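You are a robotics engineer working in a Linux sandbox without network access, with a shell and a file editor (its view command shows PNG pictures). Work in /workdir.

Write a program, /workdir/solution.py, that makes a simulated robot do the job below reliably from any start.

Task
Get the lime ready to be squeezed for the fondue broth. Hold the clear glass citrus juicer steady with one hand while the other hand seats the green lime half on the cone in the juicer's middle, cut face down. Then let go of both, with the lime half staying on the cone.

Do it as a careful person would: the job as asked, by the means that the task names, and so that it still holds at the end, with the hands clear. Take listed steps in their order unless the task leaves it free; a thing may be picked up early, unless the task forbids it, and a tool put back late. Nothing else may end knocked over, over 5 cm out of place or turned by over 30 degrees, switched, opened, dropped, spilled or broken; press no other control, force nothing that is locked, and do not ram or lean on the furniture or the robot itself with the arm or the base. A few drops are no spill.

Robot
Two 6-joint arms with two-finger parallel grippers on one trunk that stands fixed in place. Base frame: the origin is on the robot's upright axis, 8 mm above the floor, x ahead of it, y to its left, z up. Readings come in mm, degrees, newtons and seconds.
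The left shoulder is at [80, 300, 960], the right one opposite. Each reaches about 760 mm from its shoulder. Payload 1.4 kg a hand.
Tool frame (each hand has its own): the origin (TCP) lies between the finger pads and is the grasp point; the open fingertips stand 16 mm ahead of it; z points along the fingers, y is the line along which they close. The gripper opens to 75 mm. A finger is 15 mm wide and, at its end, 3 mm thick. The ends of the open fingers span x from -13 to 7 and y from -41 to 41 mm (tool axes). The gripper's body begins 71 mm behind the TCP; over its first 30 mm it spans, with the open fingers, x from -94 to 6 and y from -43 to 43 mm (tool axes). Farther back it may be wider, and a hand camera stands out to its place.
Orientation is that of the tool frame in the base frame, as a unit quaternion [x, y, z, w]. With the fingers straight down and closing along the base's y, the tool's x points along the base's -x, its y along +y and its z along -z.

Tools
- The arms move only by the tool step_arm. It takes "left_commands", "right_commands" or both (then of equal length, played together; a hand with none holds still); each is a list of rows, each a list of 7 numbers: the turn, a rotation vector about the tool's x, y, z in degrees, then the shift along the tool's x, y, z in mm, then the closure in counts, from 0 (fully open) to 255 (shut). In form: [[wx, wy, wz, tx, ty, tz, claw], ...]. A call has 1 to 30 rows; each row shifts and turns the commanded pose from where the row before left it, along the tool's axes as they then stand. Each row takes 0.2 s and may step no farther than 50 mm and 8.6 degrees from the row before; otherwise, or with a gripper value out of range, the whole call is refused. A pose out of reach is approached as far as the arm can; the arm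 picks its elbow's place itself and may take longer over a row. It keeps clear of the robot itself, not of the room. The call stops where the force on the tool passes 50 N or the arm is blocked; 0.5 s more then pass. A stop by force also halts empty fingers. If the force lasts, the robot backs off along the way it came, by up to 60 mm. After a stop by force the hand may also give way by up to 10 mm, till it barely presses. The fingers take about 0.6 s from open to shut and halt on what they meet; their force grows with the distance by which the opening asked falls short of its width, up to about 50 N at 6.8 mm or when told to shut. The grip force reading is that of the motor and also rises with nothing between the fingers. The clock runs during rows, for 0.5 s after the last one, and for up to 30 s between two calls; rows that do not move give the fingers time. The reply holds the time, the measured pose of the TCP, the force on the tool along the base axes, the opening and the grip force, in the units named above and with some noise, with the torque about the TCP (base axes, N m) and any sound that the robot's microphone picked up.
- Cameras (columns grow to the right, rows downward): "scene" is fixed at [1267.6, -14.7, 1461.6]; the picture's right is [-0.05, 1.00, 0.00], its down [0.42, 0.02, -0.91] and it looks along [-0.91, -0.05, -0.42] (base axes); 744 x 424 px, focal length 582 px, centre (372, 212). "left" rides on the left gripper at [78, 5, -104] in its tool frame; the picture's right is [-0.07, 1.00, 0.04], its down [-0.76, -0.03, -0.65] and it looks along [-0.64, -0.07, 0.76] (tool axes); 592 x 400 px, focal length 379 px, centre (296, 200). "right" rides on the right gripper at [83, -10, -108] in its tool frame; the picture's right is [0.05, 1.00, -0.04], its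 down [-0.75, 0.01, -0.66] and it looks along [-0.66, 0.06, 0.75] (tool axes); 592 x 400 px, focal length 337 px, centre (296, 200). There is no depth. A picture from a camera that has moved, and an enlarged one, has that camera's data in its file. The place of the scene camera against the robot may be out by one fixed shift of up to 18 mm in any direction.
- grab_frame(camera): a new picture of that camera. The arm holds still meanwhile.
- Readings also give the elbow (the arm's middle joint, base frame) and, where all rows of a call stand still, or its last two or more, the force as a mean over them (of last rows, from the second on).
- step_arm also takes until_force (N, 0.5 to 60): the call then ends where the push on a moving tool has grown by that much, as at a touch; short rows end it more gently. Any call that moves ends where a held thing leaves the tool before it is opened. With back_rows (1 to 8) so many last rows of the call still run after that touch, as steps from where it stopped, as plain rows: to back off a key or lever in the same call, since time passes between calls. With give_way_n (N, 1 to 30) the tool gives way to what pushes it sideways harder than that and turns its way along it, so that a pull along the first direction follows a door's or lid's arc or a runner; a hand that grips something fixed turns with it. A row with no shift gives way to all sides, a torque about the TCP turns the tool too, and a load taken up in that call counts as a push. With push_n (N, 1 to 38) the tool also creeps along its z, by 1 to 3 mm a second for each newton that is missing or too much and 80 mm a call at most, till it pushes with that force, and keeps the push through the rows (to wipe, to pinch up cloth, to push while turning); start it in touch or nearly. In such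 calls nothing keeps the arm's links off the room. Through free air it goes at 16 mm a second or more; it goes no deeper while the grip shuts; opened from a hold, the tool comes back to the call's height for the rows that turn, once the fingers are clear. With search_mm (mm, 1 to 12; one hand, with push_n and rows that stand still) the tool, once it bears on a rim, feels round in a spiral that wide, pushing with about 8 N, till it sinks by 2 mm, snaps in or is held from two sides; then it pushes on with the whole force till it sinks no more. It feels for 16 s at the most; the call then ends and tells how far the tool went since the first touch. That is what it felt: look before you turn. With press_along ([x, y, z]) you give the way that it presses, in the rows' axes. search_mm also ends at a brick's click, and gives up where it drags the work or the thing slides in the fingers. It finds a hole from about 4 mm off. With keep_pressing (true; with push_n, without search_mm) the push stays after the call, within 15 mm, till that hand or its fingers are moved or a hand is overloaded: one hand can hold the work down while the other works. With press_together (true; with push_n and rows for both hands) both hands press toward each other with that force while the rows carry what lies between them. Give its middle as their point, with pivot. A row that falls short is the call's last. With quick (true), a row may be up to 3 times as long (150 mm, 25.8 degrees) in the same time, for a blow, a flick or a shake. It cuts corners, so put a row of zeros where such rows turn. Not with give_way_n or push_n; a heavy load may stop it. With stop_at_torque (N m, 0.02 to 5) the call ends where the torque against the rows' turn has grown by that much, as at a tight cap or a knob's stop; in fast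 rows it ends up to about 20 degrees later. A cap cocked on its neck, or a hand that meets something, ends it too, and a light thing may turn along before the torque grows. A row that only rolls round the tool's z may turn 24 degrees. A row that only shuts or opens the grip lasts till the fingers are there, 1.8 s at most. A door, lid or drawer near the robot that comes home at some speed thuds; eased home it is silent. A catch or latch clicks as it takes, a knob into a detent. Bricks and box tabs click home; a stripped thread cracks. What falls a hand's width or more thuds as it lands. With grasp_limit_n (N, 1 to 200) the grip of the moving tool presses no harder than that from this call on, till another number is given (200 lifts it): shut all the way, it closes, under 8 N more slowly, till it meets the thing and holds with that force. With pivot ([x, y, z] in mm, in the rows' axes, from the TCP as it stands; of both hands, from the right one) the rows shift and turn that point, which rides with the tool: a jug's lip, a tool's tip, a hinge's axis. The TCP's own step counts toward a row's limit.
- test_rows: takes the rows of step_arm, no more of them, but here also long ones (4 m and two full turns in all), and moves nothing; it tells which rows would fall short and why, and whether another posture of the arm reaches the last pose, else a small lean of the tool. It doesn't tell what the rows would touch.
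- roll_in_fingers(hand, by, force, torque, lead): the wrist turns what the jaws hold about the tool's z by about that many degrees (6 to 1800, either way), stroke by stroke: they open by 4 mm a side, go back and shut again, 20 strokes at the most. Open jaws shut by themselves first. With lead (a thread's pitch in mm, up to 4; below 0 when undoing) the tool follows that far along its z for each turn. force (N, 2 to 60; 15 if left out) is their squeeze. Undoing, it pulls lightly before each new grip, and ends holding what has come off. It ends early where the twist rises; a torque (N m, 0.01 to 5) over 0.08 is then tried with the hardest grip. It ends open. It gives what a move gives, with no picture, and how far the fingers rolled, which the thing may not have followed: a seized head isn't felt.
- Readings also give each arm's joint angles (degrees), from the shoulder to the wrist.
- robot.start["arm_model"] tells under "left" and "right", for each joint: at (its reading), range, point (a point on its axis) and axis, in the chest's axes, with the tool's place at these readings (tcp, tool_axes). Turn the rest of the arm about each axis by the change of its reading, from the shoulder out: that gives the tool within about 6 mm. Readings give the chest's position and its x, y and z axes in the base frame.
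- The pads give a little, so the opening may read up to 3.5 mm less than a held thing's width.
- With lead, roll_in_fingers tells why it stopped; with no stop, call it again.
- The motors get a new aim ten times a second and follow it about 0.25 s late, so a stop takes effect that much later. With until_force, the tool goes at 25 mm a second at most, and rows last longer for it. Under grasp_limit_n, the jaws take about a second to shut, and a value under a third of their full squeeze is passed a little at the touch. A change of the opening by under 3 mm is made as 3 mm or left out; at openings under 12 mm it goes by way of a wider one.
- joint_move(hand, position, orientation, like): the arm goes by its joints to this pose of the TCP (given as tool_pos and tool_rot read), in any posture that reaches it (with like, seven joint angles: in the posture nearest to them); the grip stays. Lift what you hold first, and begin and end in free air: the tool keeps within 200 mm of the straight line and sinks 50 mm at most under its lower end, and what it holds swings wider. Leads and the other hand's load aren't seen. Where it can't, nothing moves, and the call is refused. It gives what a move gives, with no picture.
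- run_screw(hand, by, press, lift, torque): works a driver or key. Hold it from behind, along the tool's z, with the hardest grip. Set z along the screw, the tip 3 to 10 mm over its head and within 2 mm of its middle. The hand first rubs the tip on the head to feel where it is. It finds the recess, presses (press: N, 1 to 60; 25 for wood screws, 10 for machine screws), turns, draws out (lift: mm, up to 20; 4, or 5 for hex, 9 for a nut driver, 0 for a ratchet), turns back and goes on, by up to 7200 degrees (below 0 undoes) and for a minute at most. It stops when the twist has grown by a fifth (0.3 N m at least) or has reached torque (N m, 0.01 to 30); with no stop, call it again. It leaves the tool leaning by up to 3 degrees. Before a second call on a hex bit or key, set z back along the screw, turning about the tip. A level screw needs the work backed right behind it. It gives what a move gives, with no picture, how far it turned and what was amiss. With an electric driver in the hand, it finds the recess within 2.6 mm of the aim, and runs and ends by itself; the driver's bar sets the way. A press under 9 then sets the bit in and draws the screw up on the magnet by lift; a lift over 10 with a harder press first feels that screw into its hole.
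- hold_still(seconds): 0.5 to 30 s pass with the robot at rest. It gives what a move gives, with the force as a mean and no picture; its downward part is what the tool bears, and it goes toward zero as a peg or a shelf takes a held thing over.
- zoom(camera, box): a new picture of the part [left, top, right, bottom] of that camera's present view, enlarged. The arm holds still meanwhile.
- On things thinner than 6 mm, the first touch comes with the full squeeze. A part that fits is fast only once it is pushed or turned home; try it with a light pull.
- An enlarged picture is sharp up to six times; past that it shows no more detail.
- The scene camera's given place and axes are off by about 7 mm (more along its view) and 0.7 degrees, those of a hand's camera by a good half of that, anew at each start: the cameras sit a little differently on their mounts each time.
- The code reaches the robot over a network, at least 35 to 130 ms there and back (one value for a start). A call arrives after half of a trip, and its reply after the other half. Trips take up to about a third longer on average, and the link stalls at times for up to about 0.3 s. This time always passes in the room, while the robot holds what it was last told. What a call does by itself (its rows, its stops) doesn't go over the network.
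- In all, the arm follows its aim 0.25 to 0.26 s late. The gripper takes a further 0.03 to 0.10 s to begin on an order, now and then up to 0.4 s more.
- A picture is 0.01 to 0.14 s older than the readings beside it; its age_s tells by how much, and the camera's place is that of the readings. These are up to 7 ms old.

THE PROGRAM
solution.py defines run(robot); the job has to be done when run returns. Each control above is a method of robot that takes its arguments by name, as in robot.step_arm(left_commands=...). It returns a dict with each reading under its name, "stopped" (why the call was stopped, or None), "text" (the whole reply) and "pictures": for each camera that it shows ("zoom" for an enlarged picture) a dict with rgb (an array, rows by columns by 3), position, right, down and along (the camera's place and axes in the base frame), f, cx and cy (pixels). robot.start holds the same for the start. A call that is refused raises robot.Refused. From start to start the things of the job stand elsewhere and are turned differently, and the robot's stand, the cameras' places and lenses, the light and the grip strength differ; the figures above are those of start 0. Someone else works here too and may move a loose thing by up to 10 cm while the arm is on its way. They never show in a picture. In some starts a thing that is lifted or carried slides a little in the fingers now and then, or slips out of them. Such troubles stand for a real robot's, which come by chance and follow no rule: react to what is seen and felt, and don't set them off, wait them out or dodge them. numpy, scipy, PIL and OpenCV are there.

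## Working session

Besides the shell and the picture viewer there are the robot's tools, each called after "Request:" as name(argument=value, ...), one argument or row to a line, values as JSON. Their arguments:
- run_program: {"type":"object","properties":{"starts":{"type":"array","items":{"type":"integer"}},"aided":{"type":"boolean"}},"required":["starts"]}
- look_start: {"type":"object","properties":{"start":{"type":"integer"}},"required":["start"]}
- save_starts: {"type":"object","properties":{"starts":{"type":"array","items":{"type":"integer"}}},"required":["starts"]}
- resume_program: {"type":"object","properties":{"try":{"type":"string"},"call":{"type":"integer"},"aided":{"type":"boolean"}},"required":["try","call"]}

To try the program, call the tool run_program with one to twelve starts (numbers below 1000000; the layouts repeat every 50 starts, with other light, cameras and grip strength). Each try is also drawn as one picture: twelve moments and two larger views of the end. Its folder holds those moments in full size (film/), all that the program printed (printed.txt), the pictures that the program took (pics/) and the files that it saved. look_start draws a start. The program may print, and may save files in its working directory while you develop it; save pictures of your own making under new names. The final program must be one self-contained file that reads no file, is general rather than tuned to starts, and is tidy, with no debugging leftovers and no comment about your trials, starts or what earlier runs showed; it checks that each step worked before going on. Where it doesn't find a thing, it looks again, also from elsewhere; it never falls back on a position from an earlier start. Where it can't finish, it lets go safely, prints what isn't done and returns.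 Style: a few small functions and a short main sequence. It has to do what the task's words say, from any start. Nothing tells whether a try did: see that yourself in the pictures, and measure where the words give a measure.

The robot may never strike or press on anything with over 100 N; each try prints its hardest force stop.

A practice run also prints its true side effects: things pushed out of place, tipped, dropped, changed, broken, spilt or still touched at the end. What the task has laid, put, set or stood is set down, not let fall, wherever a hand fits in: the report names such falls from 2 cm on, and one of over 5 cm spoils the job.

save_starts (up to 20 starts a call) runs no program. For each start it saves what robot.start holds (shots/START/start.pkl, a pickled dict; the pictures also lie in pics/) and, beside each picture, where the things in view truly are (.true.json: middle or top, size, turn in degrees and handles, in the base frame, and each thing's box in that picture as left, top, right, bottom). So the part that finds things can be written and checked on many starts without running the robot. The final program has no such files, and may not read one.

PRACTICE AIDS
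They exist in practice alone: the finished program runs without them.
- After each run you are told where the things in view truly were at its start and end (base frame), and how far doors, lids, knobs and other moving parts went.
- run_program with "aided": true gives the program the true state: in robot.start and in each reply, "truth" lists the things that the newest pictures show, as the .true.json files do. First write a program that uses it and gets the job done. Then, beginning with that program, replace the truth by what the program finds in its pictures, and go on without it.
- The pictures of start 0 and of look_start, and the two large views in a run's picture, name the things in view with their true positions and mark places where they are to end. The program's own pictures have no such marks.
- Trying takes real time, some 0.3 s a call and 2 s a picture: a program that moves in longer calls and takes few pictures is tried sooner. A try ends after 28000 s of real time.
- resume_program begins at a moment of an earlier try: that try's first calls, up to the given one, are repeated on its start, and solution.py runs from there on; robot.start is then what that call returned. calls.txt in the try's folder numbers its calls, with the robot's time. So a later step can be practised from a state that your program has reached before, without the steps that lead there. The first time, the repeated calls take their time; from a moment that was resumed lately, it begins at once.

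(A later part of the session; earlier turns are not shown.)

View /tmp/m.png

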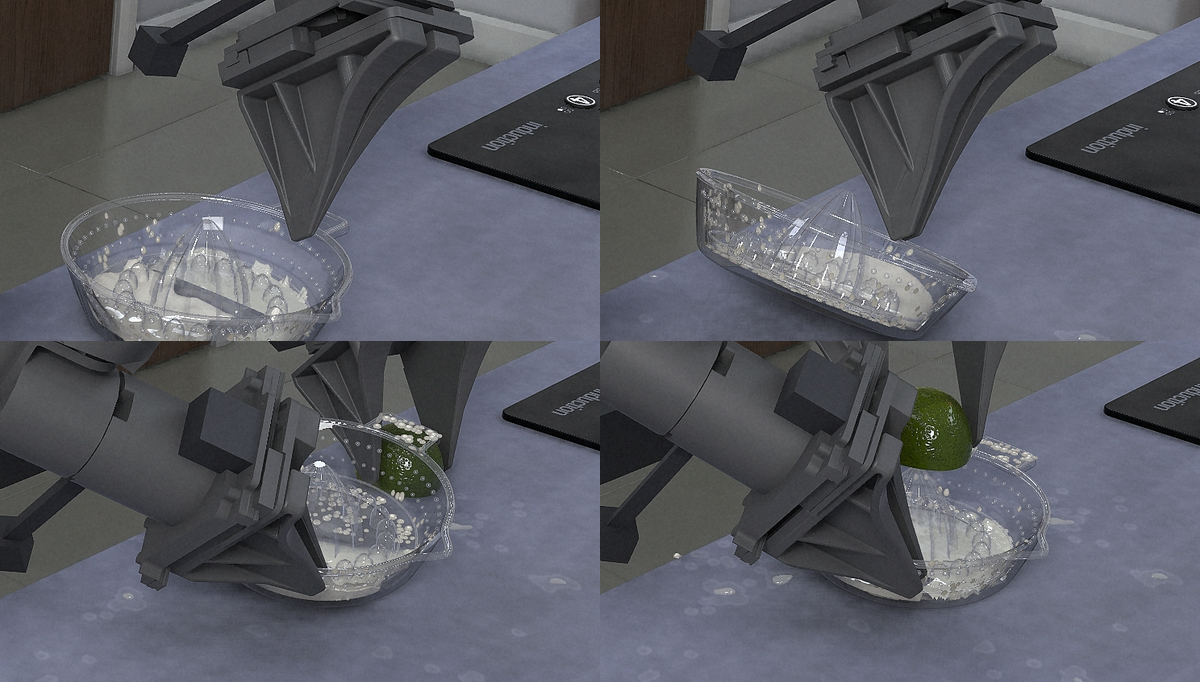

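```bash
cd /workdir && wc -l src/*.py && cat src/a_kin.py src/c_arm.py
```

```text
   85 src/a_kin.py
  152 src/b_view.py
  118 src/c_arm.py
   74 src/d_survey.py
  135 src/e_counter.py
   94 src/f_poses.py
  151 src/g_steps.py
  809 total
"""Seats a lime half on a glass juicer's cone while the other hand holds the juicer by its rim.

Lengths are in mm. A thing's place is (x, y, z, size): the middle of its underside and its size against the nominal one.
"""
import copy

import cv2
import numpy as np
from scipy import optimize, spatial
from scipy.spatial.transform import Rotation

SIDE = {"left": 1, "right": -1}
UP = np.array([0.0, 0.0, 1.0])
UPPER_ARM, FOREARM, ELBOW_KINK = 264.0, np.hypot(245, 60), np.arctan2(60, 245)
JOINT_LOW = np.radians([-100, -60, 24, -87, -80, -117])
JOINT_HIGH = np.radians([100, 115, 160, 87, 80, 117])
FINGERS_DOWN = np.radians([0, 5, 87.5, 87.5, 0, 0])
STRAIGHT_ELBOW, STRETCH = np.radians(45), np.array([0, 0.49, -1, 0.51, 0, 0])
SAG, ELBOW_SLACK = np.radians([0, 0.45, 0.1, 0, 0, 0]), np.radians([-10.5, 8])
COUNTER_HEIGHT, RIM_OPENING, RIM_FORCE, LIME_FORCE = 965, 56, 3.5, 20
AWKWARD, IMPOSSIBLE = 1.5, 40
RANDOM = np.random.default_rng(0)


class Unfinished(Exception):
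    """A step that cannot be done."""


# Geometry


def turn(axis, angle):
    """Rotation matrices about a base axis (0, 1, 2) for any array of angles in radians."""
    angle = np.asarray(angle, float)
    i, j = (axis + 1) % 3, (axis + 2) % 3
    rot = np.zeros(angle.shape + (3, 3))
    rot[..., axis, axis] = 1
    rot[..., i, i] = rot[..., j, j] = np.cos(angle)
    rot[..., j, i], rot[..., i, j] = np.sin(angle), -np.sin(angle)
    return rot


def rotation(vector):
    return Rotation.from_rotvec(vector, degrees=True).as_matrix()


def unit(v):
    return v / np.linalg.norm(v, axis=-1, keepdims=True)


def circle(count):
    return turn(2, np.arange(count) * 2 * np.pi / count)[:, :, 0]


def grid(*axes):
    return np.stack(np.meshgrid(*axes), -1).reshape(-1, len(axes))


def forward(base, q):
    """Elbow, wrist and wrist motor, then the TCP and the tool's axes, for joint angles q."""
    q = np.moveaxis(q, -1, 0)
    yaw = turn(2, q[0])
    elbow = base + yaw @ [20, 0, 0] + yaw @ turn(1, q[1]) @ [0, 0, UPPER_ARM]
    wrist = elbow + yaw @ turn(1, q[1] + q[2] - ELBOW_KINK) @ [0, 0, FOREARM]
    link = yaw @ turn(1, q[1] + q[2] + q[3])
    rot = link @ turn(0, -q[4]) @ turn(2, q[5])
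    return elbow, wrist, wrist + link @ [-66, 0, 68], wrist + link @ [0, 0, 74] + rot @ [44, 0, 166.3], rot


def inverse(base, pos, rot):
    """Joint angles for tool poses; a pose too far off gives a straight elbow, which is past its limit."""
    centre = pos - rot @ [44, 0, 166.3] - base
    yaw = np.arctan2(centre[..., 1], centre[..., 0])
    local = turn(2, -yaw) @ rot
    pitch = np.arctan2(local[..., 0, 2], local[..., 2, 2]) % (2 * np.pi)
    out = np.hypot(centre[..., 0], centre[..., 1]) - 20 - 74 * np.sin(pitch)
    rise = centre[..., 2] - 74 * np.cos(pitch)
    bend = np.arccos(np.clip((out**2 + rise**2 - UPPER_ARM**2 - FOREARM**2) / (2 * UPPER_ARM * FOREARM), -1, 1))
    shoulder = np.arctan2(out, rise) - np.arctan2(FOREARM * np.sin(bend), UPPER_ARM + FOREARM * np.cos(bend))
    return np.stack([yaw, shoulder, bend + ELBOW_KINK, pitch - shoulder - bend - ELBOW_KINK,
                     np.arcsin(np.clip(local[..., 1, 2], -1, 1)), np.arctan2(local[..., 1, 0], local[..., 1, 1])], -1)


def reachable(q):
    return np.minimum(q - JOINT_LOW, JOINT_HIGH - q).min(-1) > np.radians(1)


# The arms


class Arm:
    """Joint angles are the motors' readings; poses are the true ones, once the joints' offsets are calibrated."""

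    def __init__(self, robot, hand):
        self.robot, self.hand = robot, hand
        self.base = np.array([60.0, 300 * SIDE[hand], 960])
        self.offsets, self.opening, self.holding, self.load = np.zeros(6), 75, None, None
        self.read(robot.start)
        self.aim = self.q
        pos, rot = self.pose()
        self.camera = View(robot.start["pictures"][hand])
        self.camera.pos, self.camera.rot = (self.camera.pos - pos) @ rot, rot.T @ self.camera.rot

    def read(self, reply):
        rot = Rotation.from_quat(reply[self.hand + "_tool_rot"]).as_matrix()
        self.q = inverse(self.base, np.array(reply[self.hand + "_tool_pos"]), rot)
        self.width = reply[self.hand + "_grip_width"]

    def true(self, q):
        """The true joint angles. The readings hide the shift of the TCP by the offsets, as far as the elbow allows."""
        shift = forward(self.base, FINGERS_DOWN + self.offsets)[3] - forward(self.base, FINGERS_DOWN)[3]
        change = 100 * (inverse(self.base + shift / 100, *forward(self.base, q)[3:]) - q)
        elbow = change[..., 2:3] + 1e-9
        return q + self.offsets + change * np.clip(elbow, *ELBOW_SLACK) / elbow

    def pose(self, q=None):
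        return forward(self.base, self.true(self.q if q is None else q))[3:]

    def joints(self, pos, rot):
        goal = inverse(self.base, pos, rot)
        q = goal - self.offsets
        for _ in range(4):
            q = q + goal - self.true(q)
        return q

    def heading(self, point):
        return np.arctan2(point[1] - self.base[1], point[0] - self.base[0])

    def shifted(self, q, shift):
        """Joints for the TCP shifted from its pose at q, with the tool leaning out as far as the wrist needs."""
        pos, rot = self.pose(q)
        leans = rotation(np.arange(0, 70, 0.5)[:, None] * -turn(2, self.heading(pos))[:, 1])
        options = self.joints(pos + shift, leans @ rot)
        return options[reachable(options).argmax()]

    def spheres(self, q, opening=None):
        """Centres and radii of spheres that fill out the arm; the first five are the load and the fingertips."""
        elbow, wrist, motor, pos, rot = forward(self.base, self.true(q))
        half = (max(self.opening, self.width) if opening is None else opening) / 2
        side = np.array([[-2, half + 1, 11, 5], [-6, half + 3, -8, 9], [-9, half + 7, -28, 13], [-8, half + 11, -53, 15],
                         [-36, half + 11, -50, 16], [-70, half + 11, -62, 16], [-20, 22, -86, 26], [-68, 22, -86, 27]])
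        hand = np.vstack([[0, 0, 0, 16 if self.holding is Lime else -50], np.hstack([side, side * [1, -1, 1, 1]]).reshape(-1, 4),
                          [-44, 0, -125, 33], [-44, 0, -170, 35], [35, 0, -118, 14],
                          [*(self.camera.pos - 14 * self.camera.rot[:, 2]), 15]])
        links = np.stack([motor, *np.linspace(wrist, elbow, 5)], -2)
        centres = np.concatenate([pos[..., None, :] + hand[:, :3] @ np.swapaxes(rot, -1, -2), links], -2)
        return centres, np.r_[hand[:, 3], 42, 42, 36, 36, 36, 45]

    def unhidden(self, opening):
        """The pixels of the hand's camera that the gripper leaves free."""
        finger = np.array([[x, opening / 2 + y, z] for z, back, thick in ((21, -8, 7), (-60, -95, 36), (-75, -95, 36))
                           for x in (back, 5) for y in (-3, thick)])
        free = np.ones_like(self.camera.free)
        load = [grid((-22, 22), (-24, 24), (-20, 24))] * (self.holding is Lime)
        for part in (finger, finger * [1, -1, 1], grid((-97, 9), (-52, 52), (-64, -85)), *load):
            cv2.fillConvexPoly(free, cv2.convexHull(self.camera.project(part).astype(np.int32)), 0)
        return cv2.erode(free, np.ones((7, 7)), borderValue=0)

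    def look(self):
        self.move(self.aim)
        view = View(self.robot.grab_frame(camera=self.hand)["pictures"][self.hand])
        pos, rot = self.pose()
        view.pos, view.rot, view.free = pos + rot @ self.camera.pos, rot @ self.camera.rot, self.unhidden(self.width)
        return view

    def move(self, *stations, step=30, **options):
        """Goes through the joint stations, about step mm a row. Returns whether it got through without a stop."""
        path = [self.aim]
        for goal in np.clip(stations, JOINT_LOW, JOINT_HIGH):
            pos, rot = self.pose(np.linspace(path[-1], goal, 21))
            way = max(np.linalg.norm(np.diff(pos, axis=0), axis=1).max(),
                      200 * np.linalg.norm(np.diff(rot, axis=0), axis=(1, 2)).max())
            path.extend(np.linspace(path[-1], goal, int(20 * way / step) + 2)[1:])
        pos, rot = forward(self.base, np.array(path))[3:]
        back = Rotation.from_matrix(rot[:-1]).inv()
        rows = np.column_stack([(back * Rotation.from_matrix(rot[1:])).as_rotvec(degrees=True),
                                back.apply(np.diff(pos, axis=0)), [round(255 - 3.4 * self.opening)] * len(back)])
        for first in range(0, len(rows), 30):
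            reply = self.robot.step_arm(**{self.hand + "_commands": rows[first:first + 30].tolist()}, **options)
            self.read(reply)
            if reply["stopped"] or "out of reach" in reply["text"]:
                self.aim = self.q
                return False
        self.aim = path[-1]
        return True

    def settle(self, goal):
        """Goes slowly to the goal and makes up for what the soft joints stay short. Returns whether it is there."""
        aim = goal
        for gain in (0.8, 0.6, 0.5, 0.5, 0.5, 0):
            if not self.move(aim, aim, aim, step=6):
                return False
            miss, lag = np.linalg.norm(self.pose()[0] - self.pose(goal)[0]), goal - self.q
            if miss < 2:
                break
            if goal[2] < STRAIGHT_ELBOW:
                lag += lag[2] * STRETCH
            aim = np.clip(aim + gain * lag, goal - 0.03, goal + 0.03)
        return miss < 6

    def shut(self, force):
        self.opening = 0
        self.move(*[self.aim] * 10, grasp_limit_n=force)
```

```bash
cd /workdir && cat src/b_view.py src/d_survey.py
```

```text
# Seeing


class View:
    """A picture and its camera. 'free' marks the pixels that the gripper doesn't hide."""

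    def __init__(self, picture):
        self.rgb, self.f = picture["rgb"], picture["f"]
        self.centre = np.array([picture["cx"], picture["cy"]]) - 0.5
        self.pos = np.array(picture["position"], float)
        self.rot = Rotation.from_matrix(np.column_stack([picture[k] for k in ("right", "down", "along")])).as_matrix()
        self.grey = cv2.cvtColor(self.rgb, cv2.COLOR_RGB2GRAY)
        self.free = np.ones(self.grey.shape, np.uint8)

    def project(self, points):
        local = (points - self.pos) @ self.rot
        pixels = self.centre + self.f * local[..., :2] / np.maximum(local[..., 2:], 1)
        return np.clip(pixels, -1e4, 1e4).astype(np.float32)

    def rays(self, pixels):
        flat = (pixels - self.centre) / self.f
        return unit(np.concatenate([flat, np.ones_like(flat[..., :1])], -1) @ self.rot.T)

    def homography(self, z):
        """Takes (x, y) on the level plane at height z to pixels."""
        lens = np.array([[self.f, 0, self.centre[0]], [0, self.f, self.centre[1]], [0, 0, 1]])
        return lens @ self.rot.T @ np.column_stack([[1, 0, 0], [0, 1, 0], z * UP - self.pos])


def sample(image, pixels):
    return cv2.remap(image, pixels, None, cv2.INTER_LINEAR)


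def blurred(image, sigma):
    return cv2.GaussianBlur(image.astype(np.float32), (0, 0), sigma)


class Juicer:
    """Clear glass, known by the thin edges that run along its rim and its floor."""
    name, width, rough, sure = "juicer", 145, 1.0, 0.27
    rim_radius, rim_height, seat_height, flare = 67.5, 35, 30, np.radians(19.5)

    @staticmethod
    def outline(eye, places):
        rings = np.array([circle(48) * Juicer.rim_radius + Juicer.rim_height * UP, circle(48) * 54.5 + 6.5 * UP])
        return places[:, None, None, :3] + places[:, None, None, 3:] * rings

    @staticmethod
    def evidence(view, pixels, normals, sigma):
        down, right = np.gradient(blurred(np.log(view.grey + 20.0), 0.8))
        energy = right**2 + down**2
        weight = view.free / (blurred(energy, 1) + 4 * np.median(energy) + 1e-9)
        edges = blurred(np.dstack([(right**2 - down**2) * weight, 2 * right * down * weight]), sigma)
        return (sample(edges, pixels) @ [1, -1j] * normals**2).real


class Fingers:
    """The shut fingers as their own hand's camera sees them, in tool axes."""
    rough, sure = 0.7, 0.4
    evidence = Juicer.evidence

    @staticmethod
    def outline(eye, places):
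        corners = np.array([[6, 0, 16], [6, 1.9, 15.3], [6, 6.2, -10.8], [6, 23, -52.5], [6, 23, -64.3], [6, 0, -64.3]])
        half = np.linspace(corners[:-1], corners[1:], 12, axis=1)[:, 1:-1].reshape(-1, 3)
        return places[:, None, None, :3] + np.vstack([half, half[::-1] * [1, -1, 1]])


class Lime:
    """A dome, known by the fall of green-yellow colour across its outline."""
    name, width, rough, sure = "lime half", 75, 2.0, 0.38
    radii = np.array([26.3, 26.3, 34])

    @staticmethod
    def outermost(directions):
        return Lime.radii * unit(np.maximum(directions, [-np.inf, -np.inf, 1e-9]) * Lime.radii)

    @staticmethod
    def outline(eye, places):
        sight = unit(places[:, None, :3] - eye)
        across = unit(np.cross(sight, UP))
        outward = circle(40)[:, :1] * across + circle(40)[:, 1:2] * np.cross(sight, across)
        return (places[:, None, :3] + places[:, None, 3:] * Lime.outermost(outward))[:, None]

    @staticmethod
    def evidence(view, pixels, normals, sigma):
        red, green, blue = cv2.split(blurred(view.rgb, 0.7) + 2)
        colour = np.clip((1 - blue / green) / 0.6, 0, 1) * np.clip((1.5 - red / green) / 0.3, 0, 1)
        down, right = np.gradient(colour) * view.free
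        edges = blurred(np.dstack([right, down]), sigma) * -np.sqrt(2 * np.pi * (sigma**2 + 1))
        return (sample(edges, pixels) @ [1, -1j] * normals).real


def agreement(thing, views, places, blur):
    """How well the thing's outline at each place fits the views, seen with a blur in mm."""
    total = shown = 0
    for view in views:
        pixels = view.project(thing.outline(view.pos, places))
        normals = ((np.roll(pixels, 1, 2) - np.roll(pixels, -1, 2)) @ [1j, -1]).reshape(len(places), -1)
        pixels = pixels.reshape(len(places), -1, 2)
        sigma = np.clip(blur * view.f / np.linalg.norm(places[:, :3].mean(0) - view.pos), 0.8, 15)
        free = sample(view.free, pixels)
        total = total + (free * thing.evidence(view, pixels, normals / (abs(normals) + 1e-9), sigma)).mean(1)
        shown = shown + free.mean(1)
    return total / np.maximum(shown, 0.4 + 0.3 * len(views))


def locate(thing, views, guess, reach, count=3000):
    """The thing's place within reach of the guess, or None where the views don't show it there."""
    places = guess + RANDOM.uniform(-1, 1, (count, 4)) * reach
    for blur in (3, 2.2, 1.5, 1, 0.7, 0.7):
        scores = agreement(thing, views, places, max(blur, thing.rough))
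        best = places[np.argsort(-scores)[:15]]
        places = np.repeat(best, 40, 0) + RANDOM.normal(size=(600, 4)) * [0.7, 0.7, 0.7, 0.005] * blur
        places = np.clip(places, guess - reach, guess + reach)
    return best[:5].mean(0) if scores.max() > thing.sure else None


def follow_corners(views, free):
    """Pixels (view, corner, 2) of corners followed from view to view; NaN where one isn't seen."""
    tracks = np.zeros((len(views), 0, 2), np.float32)
    flow = dict(nextPts=None, winSize=(13, 13), maxLevel=3)
    for i, (old, new) in enumerate(zip(views, views[1:])):
        unused = free.copy()
        for pixel in tracks[i, np.isfinite(tracks[i, :, 0])]:
            cv2.circle(unused, pixel.astype(int), 5, 0, -1)
        corners = cv2.goodFeaturesToTrack(blurred(old.grey, 1), 500, 0.002, 5, mask=unused, blockSize=5)[:, 0]
        tracks = np.pad(tracks, ((0, 0), (len(corners), 0), (0, 0)), constant_values=np.nan)
        tracks[i, :len(corners)] = corners
        live = np.flatnonzero(np.isfinite(tracks[i, :, 0]))
        warp = new.homography(960) @ np.linalg.inv(old.homography(960))
        aligned = cv2.warpPerspective(new.grey, warp, old.grey.shape[::-1], borderMode=cv2.BORDER_REPLICATE,
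                                      flags=cv2.WARP_INVERSE_MAP | cv2.INTER_CUBIC)
        there, found, _ = cv2.calcOpticalFlowPyrLK(old.grey, aligned, tracks[i, live], **flow)
        back, returned, _ = cv2.calcOpticalFlowPyrLK(aligned, old.grey, there, **flow)
        there = cv2.perspectiveTransform(there[:, None], warp)
        good = (found & returned & sample(free, there))[:, 0] > 0
        good &= np.linalg.norm(back - tracks[i, live], axis=1) < 0.4
        tracks[i + 1, live[good]] = there[good, 0]
    return tracks[:, np.isfinite(tracks[..., 0]).sum(0) >= 3]


def triangulate(eyes, rays, seen):
    """The points where the rays (view, corner, 3) meet, and the angle by which each ray misses its point."""
    across = (np.eye(3) - rays[..., None] * rays[..., None, :]) * seen[..., None, None]
    rows = np.concatenate([across, across @ (eyes.mean(0) - eyes)[:, None, :, None]], -1)
    meeting = np.linalg.eigh((rows.swapaxes(2, 3) @ rows).sum(0))[1][..., 0]
    points = eyes.mean(0) + meeting[:, :3] / meeting[:, 3:]
    sights = points - eyes[:, None]
    return points, np.cross(sights, rays) * (seen / (sights * rays).sum(-1))[..., None]


# Surveying the counter


def survey_stations(arm):
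    """Two arcs high over the counter's front, with the camera rolled so that it looks down."""
    out = [[-yaw, -12, 68, 76, yaw - 3, 105] for yaw in range(0, 61, 12)]
    home = [[-yaw, -3, 47, 84, yaw - 30, 105] for yaw in range(60, -1, -12)]
    side = SIDE[arm.hand]
    return np.radians(out + home) * [side, 1, 1, 1, side, side]


def parked(arm):
    return survey_stations(arm)[0]


def raise_arm(arm):
    """Draws the hand in from the counter's edge and takes it up above everything that stands there."""
    pos = arm.pose()[0]
    near = arm.base + 240 * unit((pos - arm.base) * [1, 1, 0])
    steps = [arm.shifted(arm.q, [*(near - pos)[:2], z - pos[2]]) for z in (pos[2] + 30, 1090, 1240)]
    arm.move(steps[0])
    arm.opening = 0
    if not arm.move(*steps[1:], parked(arm)):
        raise Unfinished(f"the {arm.hand} arm was stopped on its way up")


def calibrate_camera(arm, views):
    """Corrects the camera's place on the hand by where it sees the shut fingers."""
    for view in views:
        view.pos, view.rot, view.free = arm.camera.pos, arm.camera.rot, arm.camera.free
    fingers = locate(Fingers, views[::2], np.zeros(4), np.array([13, 11, 15, 0]), 25000)
    if fingers is not None:
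        arm.camera.pos = arm.camera.pos - fingers[:3]


def calibrate_joints(arm, views, joints):
    """Finds the joints' offsets that make the views agree, puts the views right and returns the points they show."""
    free = arm.unhidden(0)
    pixels = follow_corners(views, free)
    seen, rays = np.isfinite(pixels[..., 0]), arm.camera.rays(np.nan_to_num(pixels))
    spread = np.r_[0.3, 0.3, 0.2, 3, 1.5, 2.5, [0.25] * 3, [0.1] * 3 * len(views)]

    def cameras(errors):
        """Errors in degrees: of the six joints, of the camera's mount, and the play in each view."""
        arm.offsets = SAG + np.radians(errors[:6])
        pos, rot = arm.pose(joints)
        return pos + rot @ arm.camera.pos, rot @ rotation(errors[6:9] + errors[9:].reshape(-1, 3))

    def misfit(x, corners):
        eyes, rot = cameras(x * spread)
        misses = triangulate(eyes, rays[:, corners] @ rot.transpose(0, 2, 1), seen[:, corners])[1]
        return np.r_[0.5 * np.arcsinh(1200 * misses[seen[:, corners]].ravel()), x]

    longest = np.argsort(-seen.sum(0))[:800]
    errors = spread * optimize.least_squares(misfit, 0 * spread, args=(longest,), max_nfev=25).x
    eyes, rot = cameras(errors)
    for view, eye, tool in zip(views, eyes, rot):
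        view.pos, view.rot, view.free = eye, tool @ arm.camera.rot, free
    arm.camera.rot = rotation(errors[6:9]) @ arm.camera.rot
    points, misses = triangulate(eyes, rays @ rot.transpose(0, 2, 1), seen)
    return points[np.linalg.norm(misses, axis=2).max(0) < 0.002]


def survey(arm):
    """Looks the counter over and calibrates the arm by it. Returns the views and the points that they show."""
    views, joints = [], []
    for station in survey_stations(arm):
        arm.move(station)
        views.append(arm.look())
        joints.append(arm.q)
    calibrate_camera(arm, [copy.copy(view) for view in views])
    return views, calibrate_joints(arm, views, np.array(joints))
```

```bash
cd /workdir && cat src/e_counter.py src/f_poses.py src/g_steps.py
```

```text
def nearness(centres, radii, obstacles, posts=False):
    """About 1 for each sphere that just touches an obstacle (x, y, z, radius), falling off quickly with the gap."""
    x, y, z = np.ascontiguousarray(np.moveaxis(centres, -1, 0), np.float32)
    gaps = np.full_like(z, 300)
    for ox, oy, oz, radius in obstacles.tolist():
        rise = np.maximum(z - oz, 0) if posts else z - oz
        gaps = np.minimum(gaps, np.sqrt((x - ox)**2 + (y - oy)**2 + rise**2) - radius)
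    return np.exp((radii - gaps) / 5).sum(-1)


class Counter:
    """What is known of the counter. Obstacles are upright posts with round tops: (x, y, z, radius)."""

    def __init__(self, robot, arms):
        self.robot, self.arms = robot, arms
        views, points = zip(*[survey(arm) for arm in arms])
        points = np.vstack(points)
        points = points[(points[:, 0] > 280) & (points[:, 0] < 900) & (abs(points[:, 1]) < 560)]
        levels = np.arange(780.0, 1030)
        above = points[:, 2] - levels[:, None] + 4
        self.z = levels[((abs(above - 14) < 14).sum(1) - 3 * (abs(above + 14) < 14).sum(1)).argmax()]
        self.places = {Juicer: self.find(Juicer, views), Lime: self.find(Lime, views[::-1])}
        points = points[spatial.KDTree(points).query_ball_point(points, 30, return_length=True) >= 3]
        self.surface = spatial.ConvexHull(points[abs(points[:, 2] - self.z - 10) < 20, :2]).equations
        for thing, reach in ((Juicer, [100, 100, 120]), (Lime, [42, 42, 55])):
            points = points[np.linalg.norm((points - self.places[thing][:3]) / reach, axis=1) > 1]
        self.clutter = self.as_posts(points)

    def as_posts(self, points):
        """Only the near side of a tall thing shows, and not always its top, so it gets room to spare."""
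        points = points[np.argsort(-points[:, 2])]
        points = points[(points[:, 2] > self.z + 12) & (points[:, 2] < self.z + 260)]
        points = points[np.unique(points[:, :2] // 18, axis=0, return_index=True)[1]]
        height = points[:, 2] - self.z
        tops = self.z + np.interp(height, [4, 50, 65, 125, 145, 260], [0, 46, 80, 130, 205, 230])
        return np.column_stack([points[:, :2], tops, np.interp(height, [50, 65], [4, 22])])

    def find(self, thing, sets_of_views):
        """Searches the whole work area in each set of views, and then with the scene camera."""
        raised = 15 * (thing is Lime)
        middle, reach = np.array([580, 0, self.z + raised, self.z / COUNTER_HEIGHT]), np.array([270, 340, 10 + raised, 0.03])
        for views in [*sets_of_views, None]:
            views = views or [View(self.robot.grab_frame(camera="scene")["pictures"]["scene"])]
            place = locate(thing, views, middle, reach, 30000)
            if place is not None:
                return place
        raise Unfinished(f"the {thing.name} is nowhere to be seen")

    def posts(self, *things):
        posts = [self.clutter]
        if Juicer in things:
            shape = np.vstack([np.column_stack([circle(24) * 68 + 27 * UP, [8] * 24]), [0, 0, 36, 18]])
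            posts.append(self.places[Juicer] * [1, 1, 1, 0] + self.places[Juicer][3] * shape)
        if Lime in things:
            posts.append([*(self.places[Lime][:3] + 7 * UP), 27])
        return np.vstack(posts)

    def other(self, arm):
        return next(other for other in self.arms if other is not arm)

    def crowding(self, arm, q, things, opening=None, touching=False, beside=None):
        """How near the arm at q comes to the counter, the clutter, the things and the other arm (at 'beside')."""
        centres, radii = arm.spheres(q, opening)
        other = self.other(arm)
        low = np.exp((self.z + radii - centres[..., 2]) / 3)[..., 5 * touching:].sum(-1)
        return (low + nearness(centres, radii, self.posts(*things), posts=True)
                + nearness(centres, radii, np.column_stack(other.spheres(other.q if beside is None else beside))))

    def best_pose(self, arm, pos, rot, cost, things, **how):
        """The joints and cost of the cheapest of the poses, counting how crowded it is at it and just above it."""
        q = arm.joints(pos, rot)
        cost = np.where(reachable(q), cost, np.inf)
        few = np.argsort(cost)[:2500]
        cost = cost[few] + self.crowding(arm, q[few], things, **how)
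        cost += self.crowding(arm, arm.joints(pos[few] + approach(rot[few]), rot[few]), things, **how)
        return q[few[cost.argmin()]], cost.min()

    def travel(self, arm, goal):
        """Goes to the goal by the shortest way that keeps clear, drawing in or rising where it must."""
        things = [Juicer] if arm.holding is Lime else [Juicer, Lime]

        def detours(q):
            pos = arm.pose(q)[0]
            inward = arm.base + 240 * turn(2, arm.heading(pos))[:, 0] - pos
            return np.array([arm.shifted(q, [*(share * inward[:2]), min(rise, max(1280 - pos[2], 0))])
                             for share in (0, 0.25, 0.6, 1) for rise in (0, 35, 110, 260)])

        def leg(start, end):
            path = np.linspace(*np.broadcast_arrays(start, end), 22)
            length = np.linalg.norm(np.diff(arm.pose(path)[0], axis=0), axis=-1).sum(0)
            return length / 1000 + 0.5 * self.crowding(arm, path[1:], things).sum(0) * np.minimum(length / 100, 2)

        out, back = detours(arm.aim), detours(goal)
        cost = leg(arm.aim, out)[:, None] + leg(out[:, None], back) + leg(back, goal)
        i, j = np.unravel_index(cost.argmin(), cost.shape)
        return arm.move(out[i], back[j], goal, step=15 if arm.holding else 30)

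    def viewpoint(self, arm, thing, dip):
        """Joints from which the camera sees all of the thing from close by, looking down by about dip degrees."""
        count, place = 40000, self.places[thing]
        rot = tool_turns(arm, place, RANDOM.uniform([-50, 0, -115], [50, 90, 115], (count, 3)))
        pixels = RANDOM.uniform(0, 1, (count, 2)) * arm.camera.centre * [2, 1.3]
        sight, distance = np.einsum("nij,nj->ni", rot, arm.camera.rays(pixels)), RANDOM.uniform(190, 450, count)
        pos = place[:3] + 18 * UP - sight * distance[:, None] - rot @ arm.camera.pos
        hull = place[:3] + np.vstack([circle(8) * thing.width / 2 + z * UP for z in (0, 38)])
        hidden = 1 - sample(arm.unhidden(0), arm.camera.project((hull - pos[:, None]) @ rot).reshape(200, -1, 2))
        wanted = turn(2, arm.heading(place)) @ turn(1, np.radians(dip))[:, 0]
        cost = distance / 250 + 2 * ((sight - wanted)**2).sum(1) + 3 * hidden.reshape(count, -1).mean(1)
        cost += 0.1 * abs(arm.joints(pos, rot) - arm.q).sum(1)
        cost += np.exp((self.z + 60 - pos[:, 2]) / 10)
        between = place[:3] + 18 * UP - sight[:, None] * np.arange(70, 200, 40)[:, None]
        cost += np.minimum(nearness(between, 10, np.column_stack(self.other(arm).spheres(self.other(arm).q))), 3)
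        return self.best_pose(arm, pos, rot, cost / 4, [Juicer, Lime])[0]

    def looks(self, arm, stations):
        views = []
        for station in stations:
            self.travel(arm, station)
            views.append(arm.look())
        return views

    def inspect(self, arm, thing):
        """Places a thing exactly, by a steep and a flat look from close by; seeks it anew if it has gone."""
        arm.opening = 0
        for _ in range(3):
            views = self.looks(arm, (self.viewpoint(arm, thing, dip) for dip in (65, 22)))
            guess = np.r_[self.places[thing][:3], self.z / COUNTER_HEIGHT]
            place = locate(thing, views, guess, np.array([40, 30, 18, 0.012]), 20000)
            if place is not None:
                self.places[thing] = place
                return place
            self.places[thing] = self.find(thing, [self.looks(arm, survey_stations(arm)[[4, 6, 8, 11]])])
        raise Unfinished(f"the {thing.name} can't be made out from close by")


# Choosing poses


def tool_turns(arm, point, angles):
    """Tool axes for rows of (swing off the arm's heading to the point, tilt from straight down, roll) in degrees."""
    swing, tilt, roll = np.radians(angles).T
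    return turn(2, arm.heading(point) + swing) @ turn(1, np.pi - tilt) @ turn(2, roll)


def all_turns(arm, point):
    """Every way to turn the tool at the point, and a small cost for bending the wrist."""
    angles = grid(np.arange(-70, 71, 10), np.arange(0, 89, 2), np.arange(-110, 111, 5))
    return tool_turns(arm, point, angles), ((angles - [0, 38, 0])**2 / np.square([110, 80, 220])).sum(1)


def approach(rot):
    """From a working pose to where the hand waits before it."""
    return 28 * UP - 28 * rot[..., 2]


def pinch_offset(rot, size):
    """From the middle of the lime's cut face to the TCP that pinches it as low down as it can."""
    closing = rot[..., 1]
    middle = size * (Lime.outermost(closing) + Lime.outermost(-closing)) / 2 - 4 * rot[..., 2]
    return middle * [1, 1, 0] + UP * (abs(rot[..., 2, :]) @ [[4], [24 * size + 2], [16]])


def pick_pose(counter, arm, place, tilt, beside=None):
    rot, cost = all_turns(arm, place)
    cost += 4 * abs(np.arcsin(rot[:, 2, 1])) + 2 * (np.arccos(-rot[:, 2, 2]) - tilt)**2
    pos = place[:3] + pinch_offset(rot, place[3])
    return counter.best_pose(arm, pos, rot, cost, [Juicer], opening=70, touching=True, beside=beside)


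def put_pose(counter, arm, point, face, axis, beside=None):
    """The pose that has the lime's cut face level on the point; its face's middle and its axis are in tool axes."""
    rot, cost = all_turns(arm, point)
    cost += 25 * (1 - rot[:, 2] @ axis)
    pos = point + 10 * UP - rot @ (face + 10 * axis)
    return counter.best_pose(arm, pos, rot, cost, [], opening=65, touching=True, beside=beside)


def rim_pose(counter, arm, seat):
    """The pose that pinches the juicer's flared wall most squarely, clear of the other arm's joints 'seat'."""
    place = counter.places[Juicer]
    rot, cost = all_turns(arm, place)
    skews = np.radians([-16, -8, 0, 8, 16, 164, 172, 180, 188, 196])
    outward = unit((rot[:, :, 1] * [1, 1, 0] + 1e-9) @ turn(2, skews))
    flare = np.arcsin(-rot[:, 2, 1]) * np.sign(np.cos(skews))[:, None]
    cost = cost + 12 * np.sin(skews)[:, None]**2 + 30 * (flare - Juicer.flare)**2
    pos = place[:3] + place[3] * (Juicer.rim_radius * outward + 21 * UP)
    pos += UP * (abs(rot[:, 2]) @ [[4], [6], [16]]) - rot[:, :, 2] * [4, 4, 0]
    pos, rot, cost = pos[cost < 5], rot[np.nonzero(cost < 5)[1]], cost[cost < 5]
    seater = np.column_stack(counter.other(arm).spheres(seat, 66))
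    cost += nearness(*arm.spheres(arm.joints(pos, rot), 14), seater)
    return counter.best_pose(arm, pos, rot, cost, [Juicer, Lime], opening=RIM_OPENING, touching=True)


def seat_point(counter):
    place = counter.places[Juicer]
    return place[:3] + place[3] * Juicer.seat_height * UP


def usual_seat_pose(counter, arm):
    rot = turn(1, np.radians(180 - 42))
    return put_pose(counter, arm, seat_point(counter), -pinch_offset(rot, 1) @ rot, UP @ rot, parked(counter.other(arm)))


def tilt_at(arm, q):
    return np.arccos(-arm.pose(q)[1][2, 2])


def seating_cost(counter, arm):
    seat, seating = usual_seat_pose(counter, arm)
    rim, holding = rim_pose(counter, counter.other(arm), seat)
    return seating + holding + min(pick_pose(counter, arm, counter.places[Lime], tilt_at(arm, seat), rim)[1], AWKWARD)


def handy_spot(counter, giver, taker, rim):
    """A bare place on the counter where one arm can put the lime and the other can pick it up well."""
    lime = counter.places[Lime]
    spots = grid(np.arange(350, 750, 25), np.arange(-300, 300, 25))
    holder = np.column_stack(counter.other(taker).spheres(rim))
    posts = np.vstack([counter.posts(Juicer), holder])
    room = (spatial.distance.cdist(spots, posts[:, :2]) - posts[:, 3]).min(1)
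    inside = -(spots @ counter.surface[:, :2].T + counter.surface[:, 2]).max(1)
    reach = np.maximum(*[np.linalg.norm(spots - arm.base[:2], axis=1) for arm in (giver, taker)])
    rank = np.maximum(reach, 570) + 0.2 * np.linalg.norm(spots - lime[:2], axis=1)
    rank += 20 * np.maximum(70 - room, 0) + 50 * np.maximum(20 - inside, 0)
    places = [np.r_[spot, lime[2:]] for spot in spots[np.argsort(rank)[:8]]]
    return min(places, key=lambda place: pick_pose(counter, giver, place, 0.7)[1]
               + 2 * pick_pose(counter, taker, place, 0.7, rim)[1])[:3]


# The steps


def let_go(arm):
    away = 45 * UP if arm.holding is Juicer else approach(arm.pose()[1])
    arm.opening = min(arm.width + 24, 75)
    arm.move(*[arm.aim] * 4)
    arm.holding = None
    arm.move(arm.shifted(arm.q, away), step=8)


def hold_juicer(counter, arm, seat):
    """Pinches the juicer's rim, clear of the other arm's joints 'seat', so lightly that the juice isn't stirred."""
    for _ in range(4):
        counter.z = counter.inspect(arm, Juicer)[2]
        q, cost = rim_pose(counter, arm, seat)
        if cost > IMPOSSIBLE:
            break
        arm.opening = RIM_OPENING
        if not counter.travel(arm, arm.shifted(q, 45 * UP)):
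            continue
        arm.holding = Juicer
        arm.settle(arm.shifted(q, 22 * UP))
        if arm.settle(q):
            arm.shut(RIM_FORCE)
            lifted = arm.pose()[0][2] - arm.pose(q)[0][2]
            if lifted > 4:
                arm.move(arm.shifted(arm.q, -(lifted + 9) * UP), step=3)
            if 2 < arm.width < 40:
                return
        let_go(arm)
    raise Unfinished("the juicer can't be held")


def grip_lime(counter, arm, q):
    """Grips the lime if it still lies there, and notes how it sits in the hand. Returns whether the grip is full."""
    place, arm.opening = counter.places[Lime], 75
    if not counter.travel(arm, arm.shifted(q, approach(arm.pose(q)[1]))):
        return False
    if locate(Lime, [arm.look()], place, np.array([12, 12, 6, 0])) is None:
        return False
    arm.settle(arm.shifted(q, 8 * UP))
    arm.move(arm.shifted(arm.aim, -12 * UP), step=4)
    arm.shut(LIME_FORCE)
    pos, rot = arm.pose()
    face = ((place[:3] - pos) @ rot) * [1, 0, 1] - (pinch_offset(rot, place[3]) @ rot) * [0, 1, 0]
    arm.holding, arm.load = Lime, (face, UP @ rot)
    span = place[3] * (Lime.outermost(rot[:, 1]) - Lime.outermost(-rot[:, 1])) @ rot[:, 1]
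    return 0.83 < arm.width / span < 1.1


def lift_lime(arm):
    return arm.move(arm.shifted(arm.q, 28 * UP), step=6) and has_lime(arm)


def has_lime(arm):
    return arm.holding is Lime and 28 < arm.width < 58


def lower_lime(arm, q):
    """Lowers the lime till it bears. Returns whether it got down to its place at q."""
    if not arm.settle(arm.shifted(q, 28 * UP)):
        return False
    arm.settle(arm.shifted(q, 14 * UP))
    arm.move(arm.shifted(arm.aim, -20 * UP), step=4)
    return arm.pose()[0][2] - arm.pose(q)[0][2] < 12


def set_lime_down(counter, arm, point):
    q = put_pose(counter, arm, point, *arm.load)[0]
    if counter.travel(arm, arm.shifted(q, 30 * UP)) and lower_lime(arm, q):
        counter.places[Lime][:3] = point
    let_go(arm)


def seat_lime(counter, arm):
    """Carries the lime over the cone, lowers it and lets go."""
    q = put_pose(counter, arm, seat_point(counter), *arm.load)[0]
    if lift_lime(arm) and counter.travel(arm, arm.shifted(q, 46 * UP)) and has_lime(arm) and lower_lime(arm, q):
        counter.places[Lime][:3] = seat_point(counter)
        let_go(arm)


def release(counter, arm):
    """Lets go of what the hand holds, setting the lime back down first."""
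    if has_lime(arm):
        set_lime_down(counter, arm, counter.places[Lime][:3])
    elif arm.holding:
        let_go(arm)


def withdraw(counter, arm):
    release(counter, arm)
    counter.travel(arm, parked(arm))


def seated(counter):
    offset = counter.places[Lime][:3] - seat_point(counter)
    return np.hypot(*offset[:2]) < 15 and abs(offset[2]) < 13


def move_lime(counter):
    """Takes the lime one step on: onto the cone, or first to a handier place. Returns whether it is on the cone."""
    seater, holder = sorted(counter.arms, key=lambda arm: seating_cost(counter, arm))
    seat = usual_seat_pose(counter, seater)[0]
    rim = rim_pose(counter, holder, seat)[0]

    def pick(arm, beside=None):
        return pick_pose(counter, arm, counter.places[Lime], tilt_at(seater, seat), beside)

    direct = pick(seater, rim)[1] < AWKWARD
    arm = seater if direct else min(seater, holder, key=lambda arm: pick(arm)[1])
    if direct:
        juicer = counter.inspect(arm, Juicer)
    counter.inspect(arm, Lime)
    q, cost = pick(arm, rim if direct else None)
    if cost > IMPOSSIBLE and not direct:
        raise Unfinished("neither hand can reach the lime half")
    if cost < (3 * AWKWARD if direct else IMPOSSIBLE) and grip_lime(counter, arm, q):
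        if direct:
            hold_juicer(counter, holder, seat)
            if np.linalg.norm(counter.places[Juicer] - juicer) < 25:
                counter.places[Juicer] = juicer
                seat_lime(counter, arm)
            withdraw(counter, holder)
        else:
            spot = handy_spot(counter, arm, seater, rim)
            if lift_lime(arm):
                set_lime_down(counter, arm, spot)
    release(counter, arm)
    counter.inspect(arm, Lime)
    withdraw(counter, arm)
    return seated(counter)


def run(robot):
    arms = [Arm(robot, hand) for hand in SIDE]
    counter = None
    try:
        for arm in arms:
            raise_arm(arm)
        counter = Counter(robot, arms)
        if not any(move_lime(counter) for _ in range(6)):
            raise Unfinished("it didn't stay there")
        print("The lime half sits on the cone.")
    except (Unfinished, robot.Refused) as trouble:
        print("Not done: the lime half isn't seated on the cone:", trouble)
    for arm in arms if counter else ():
        withdraw(counter, arm)
```

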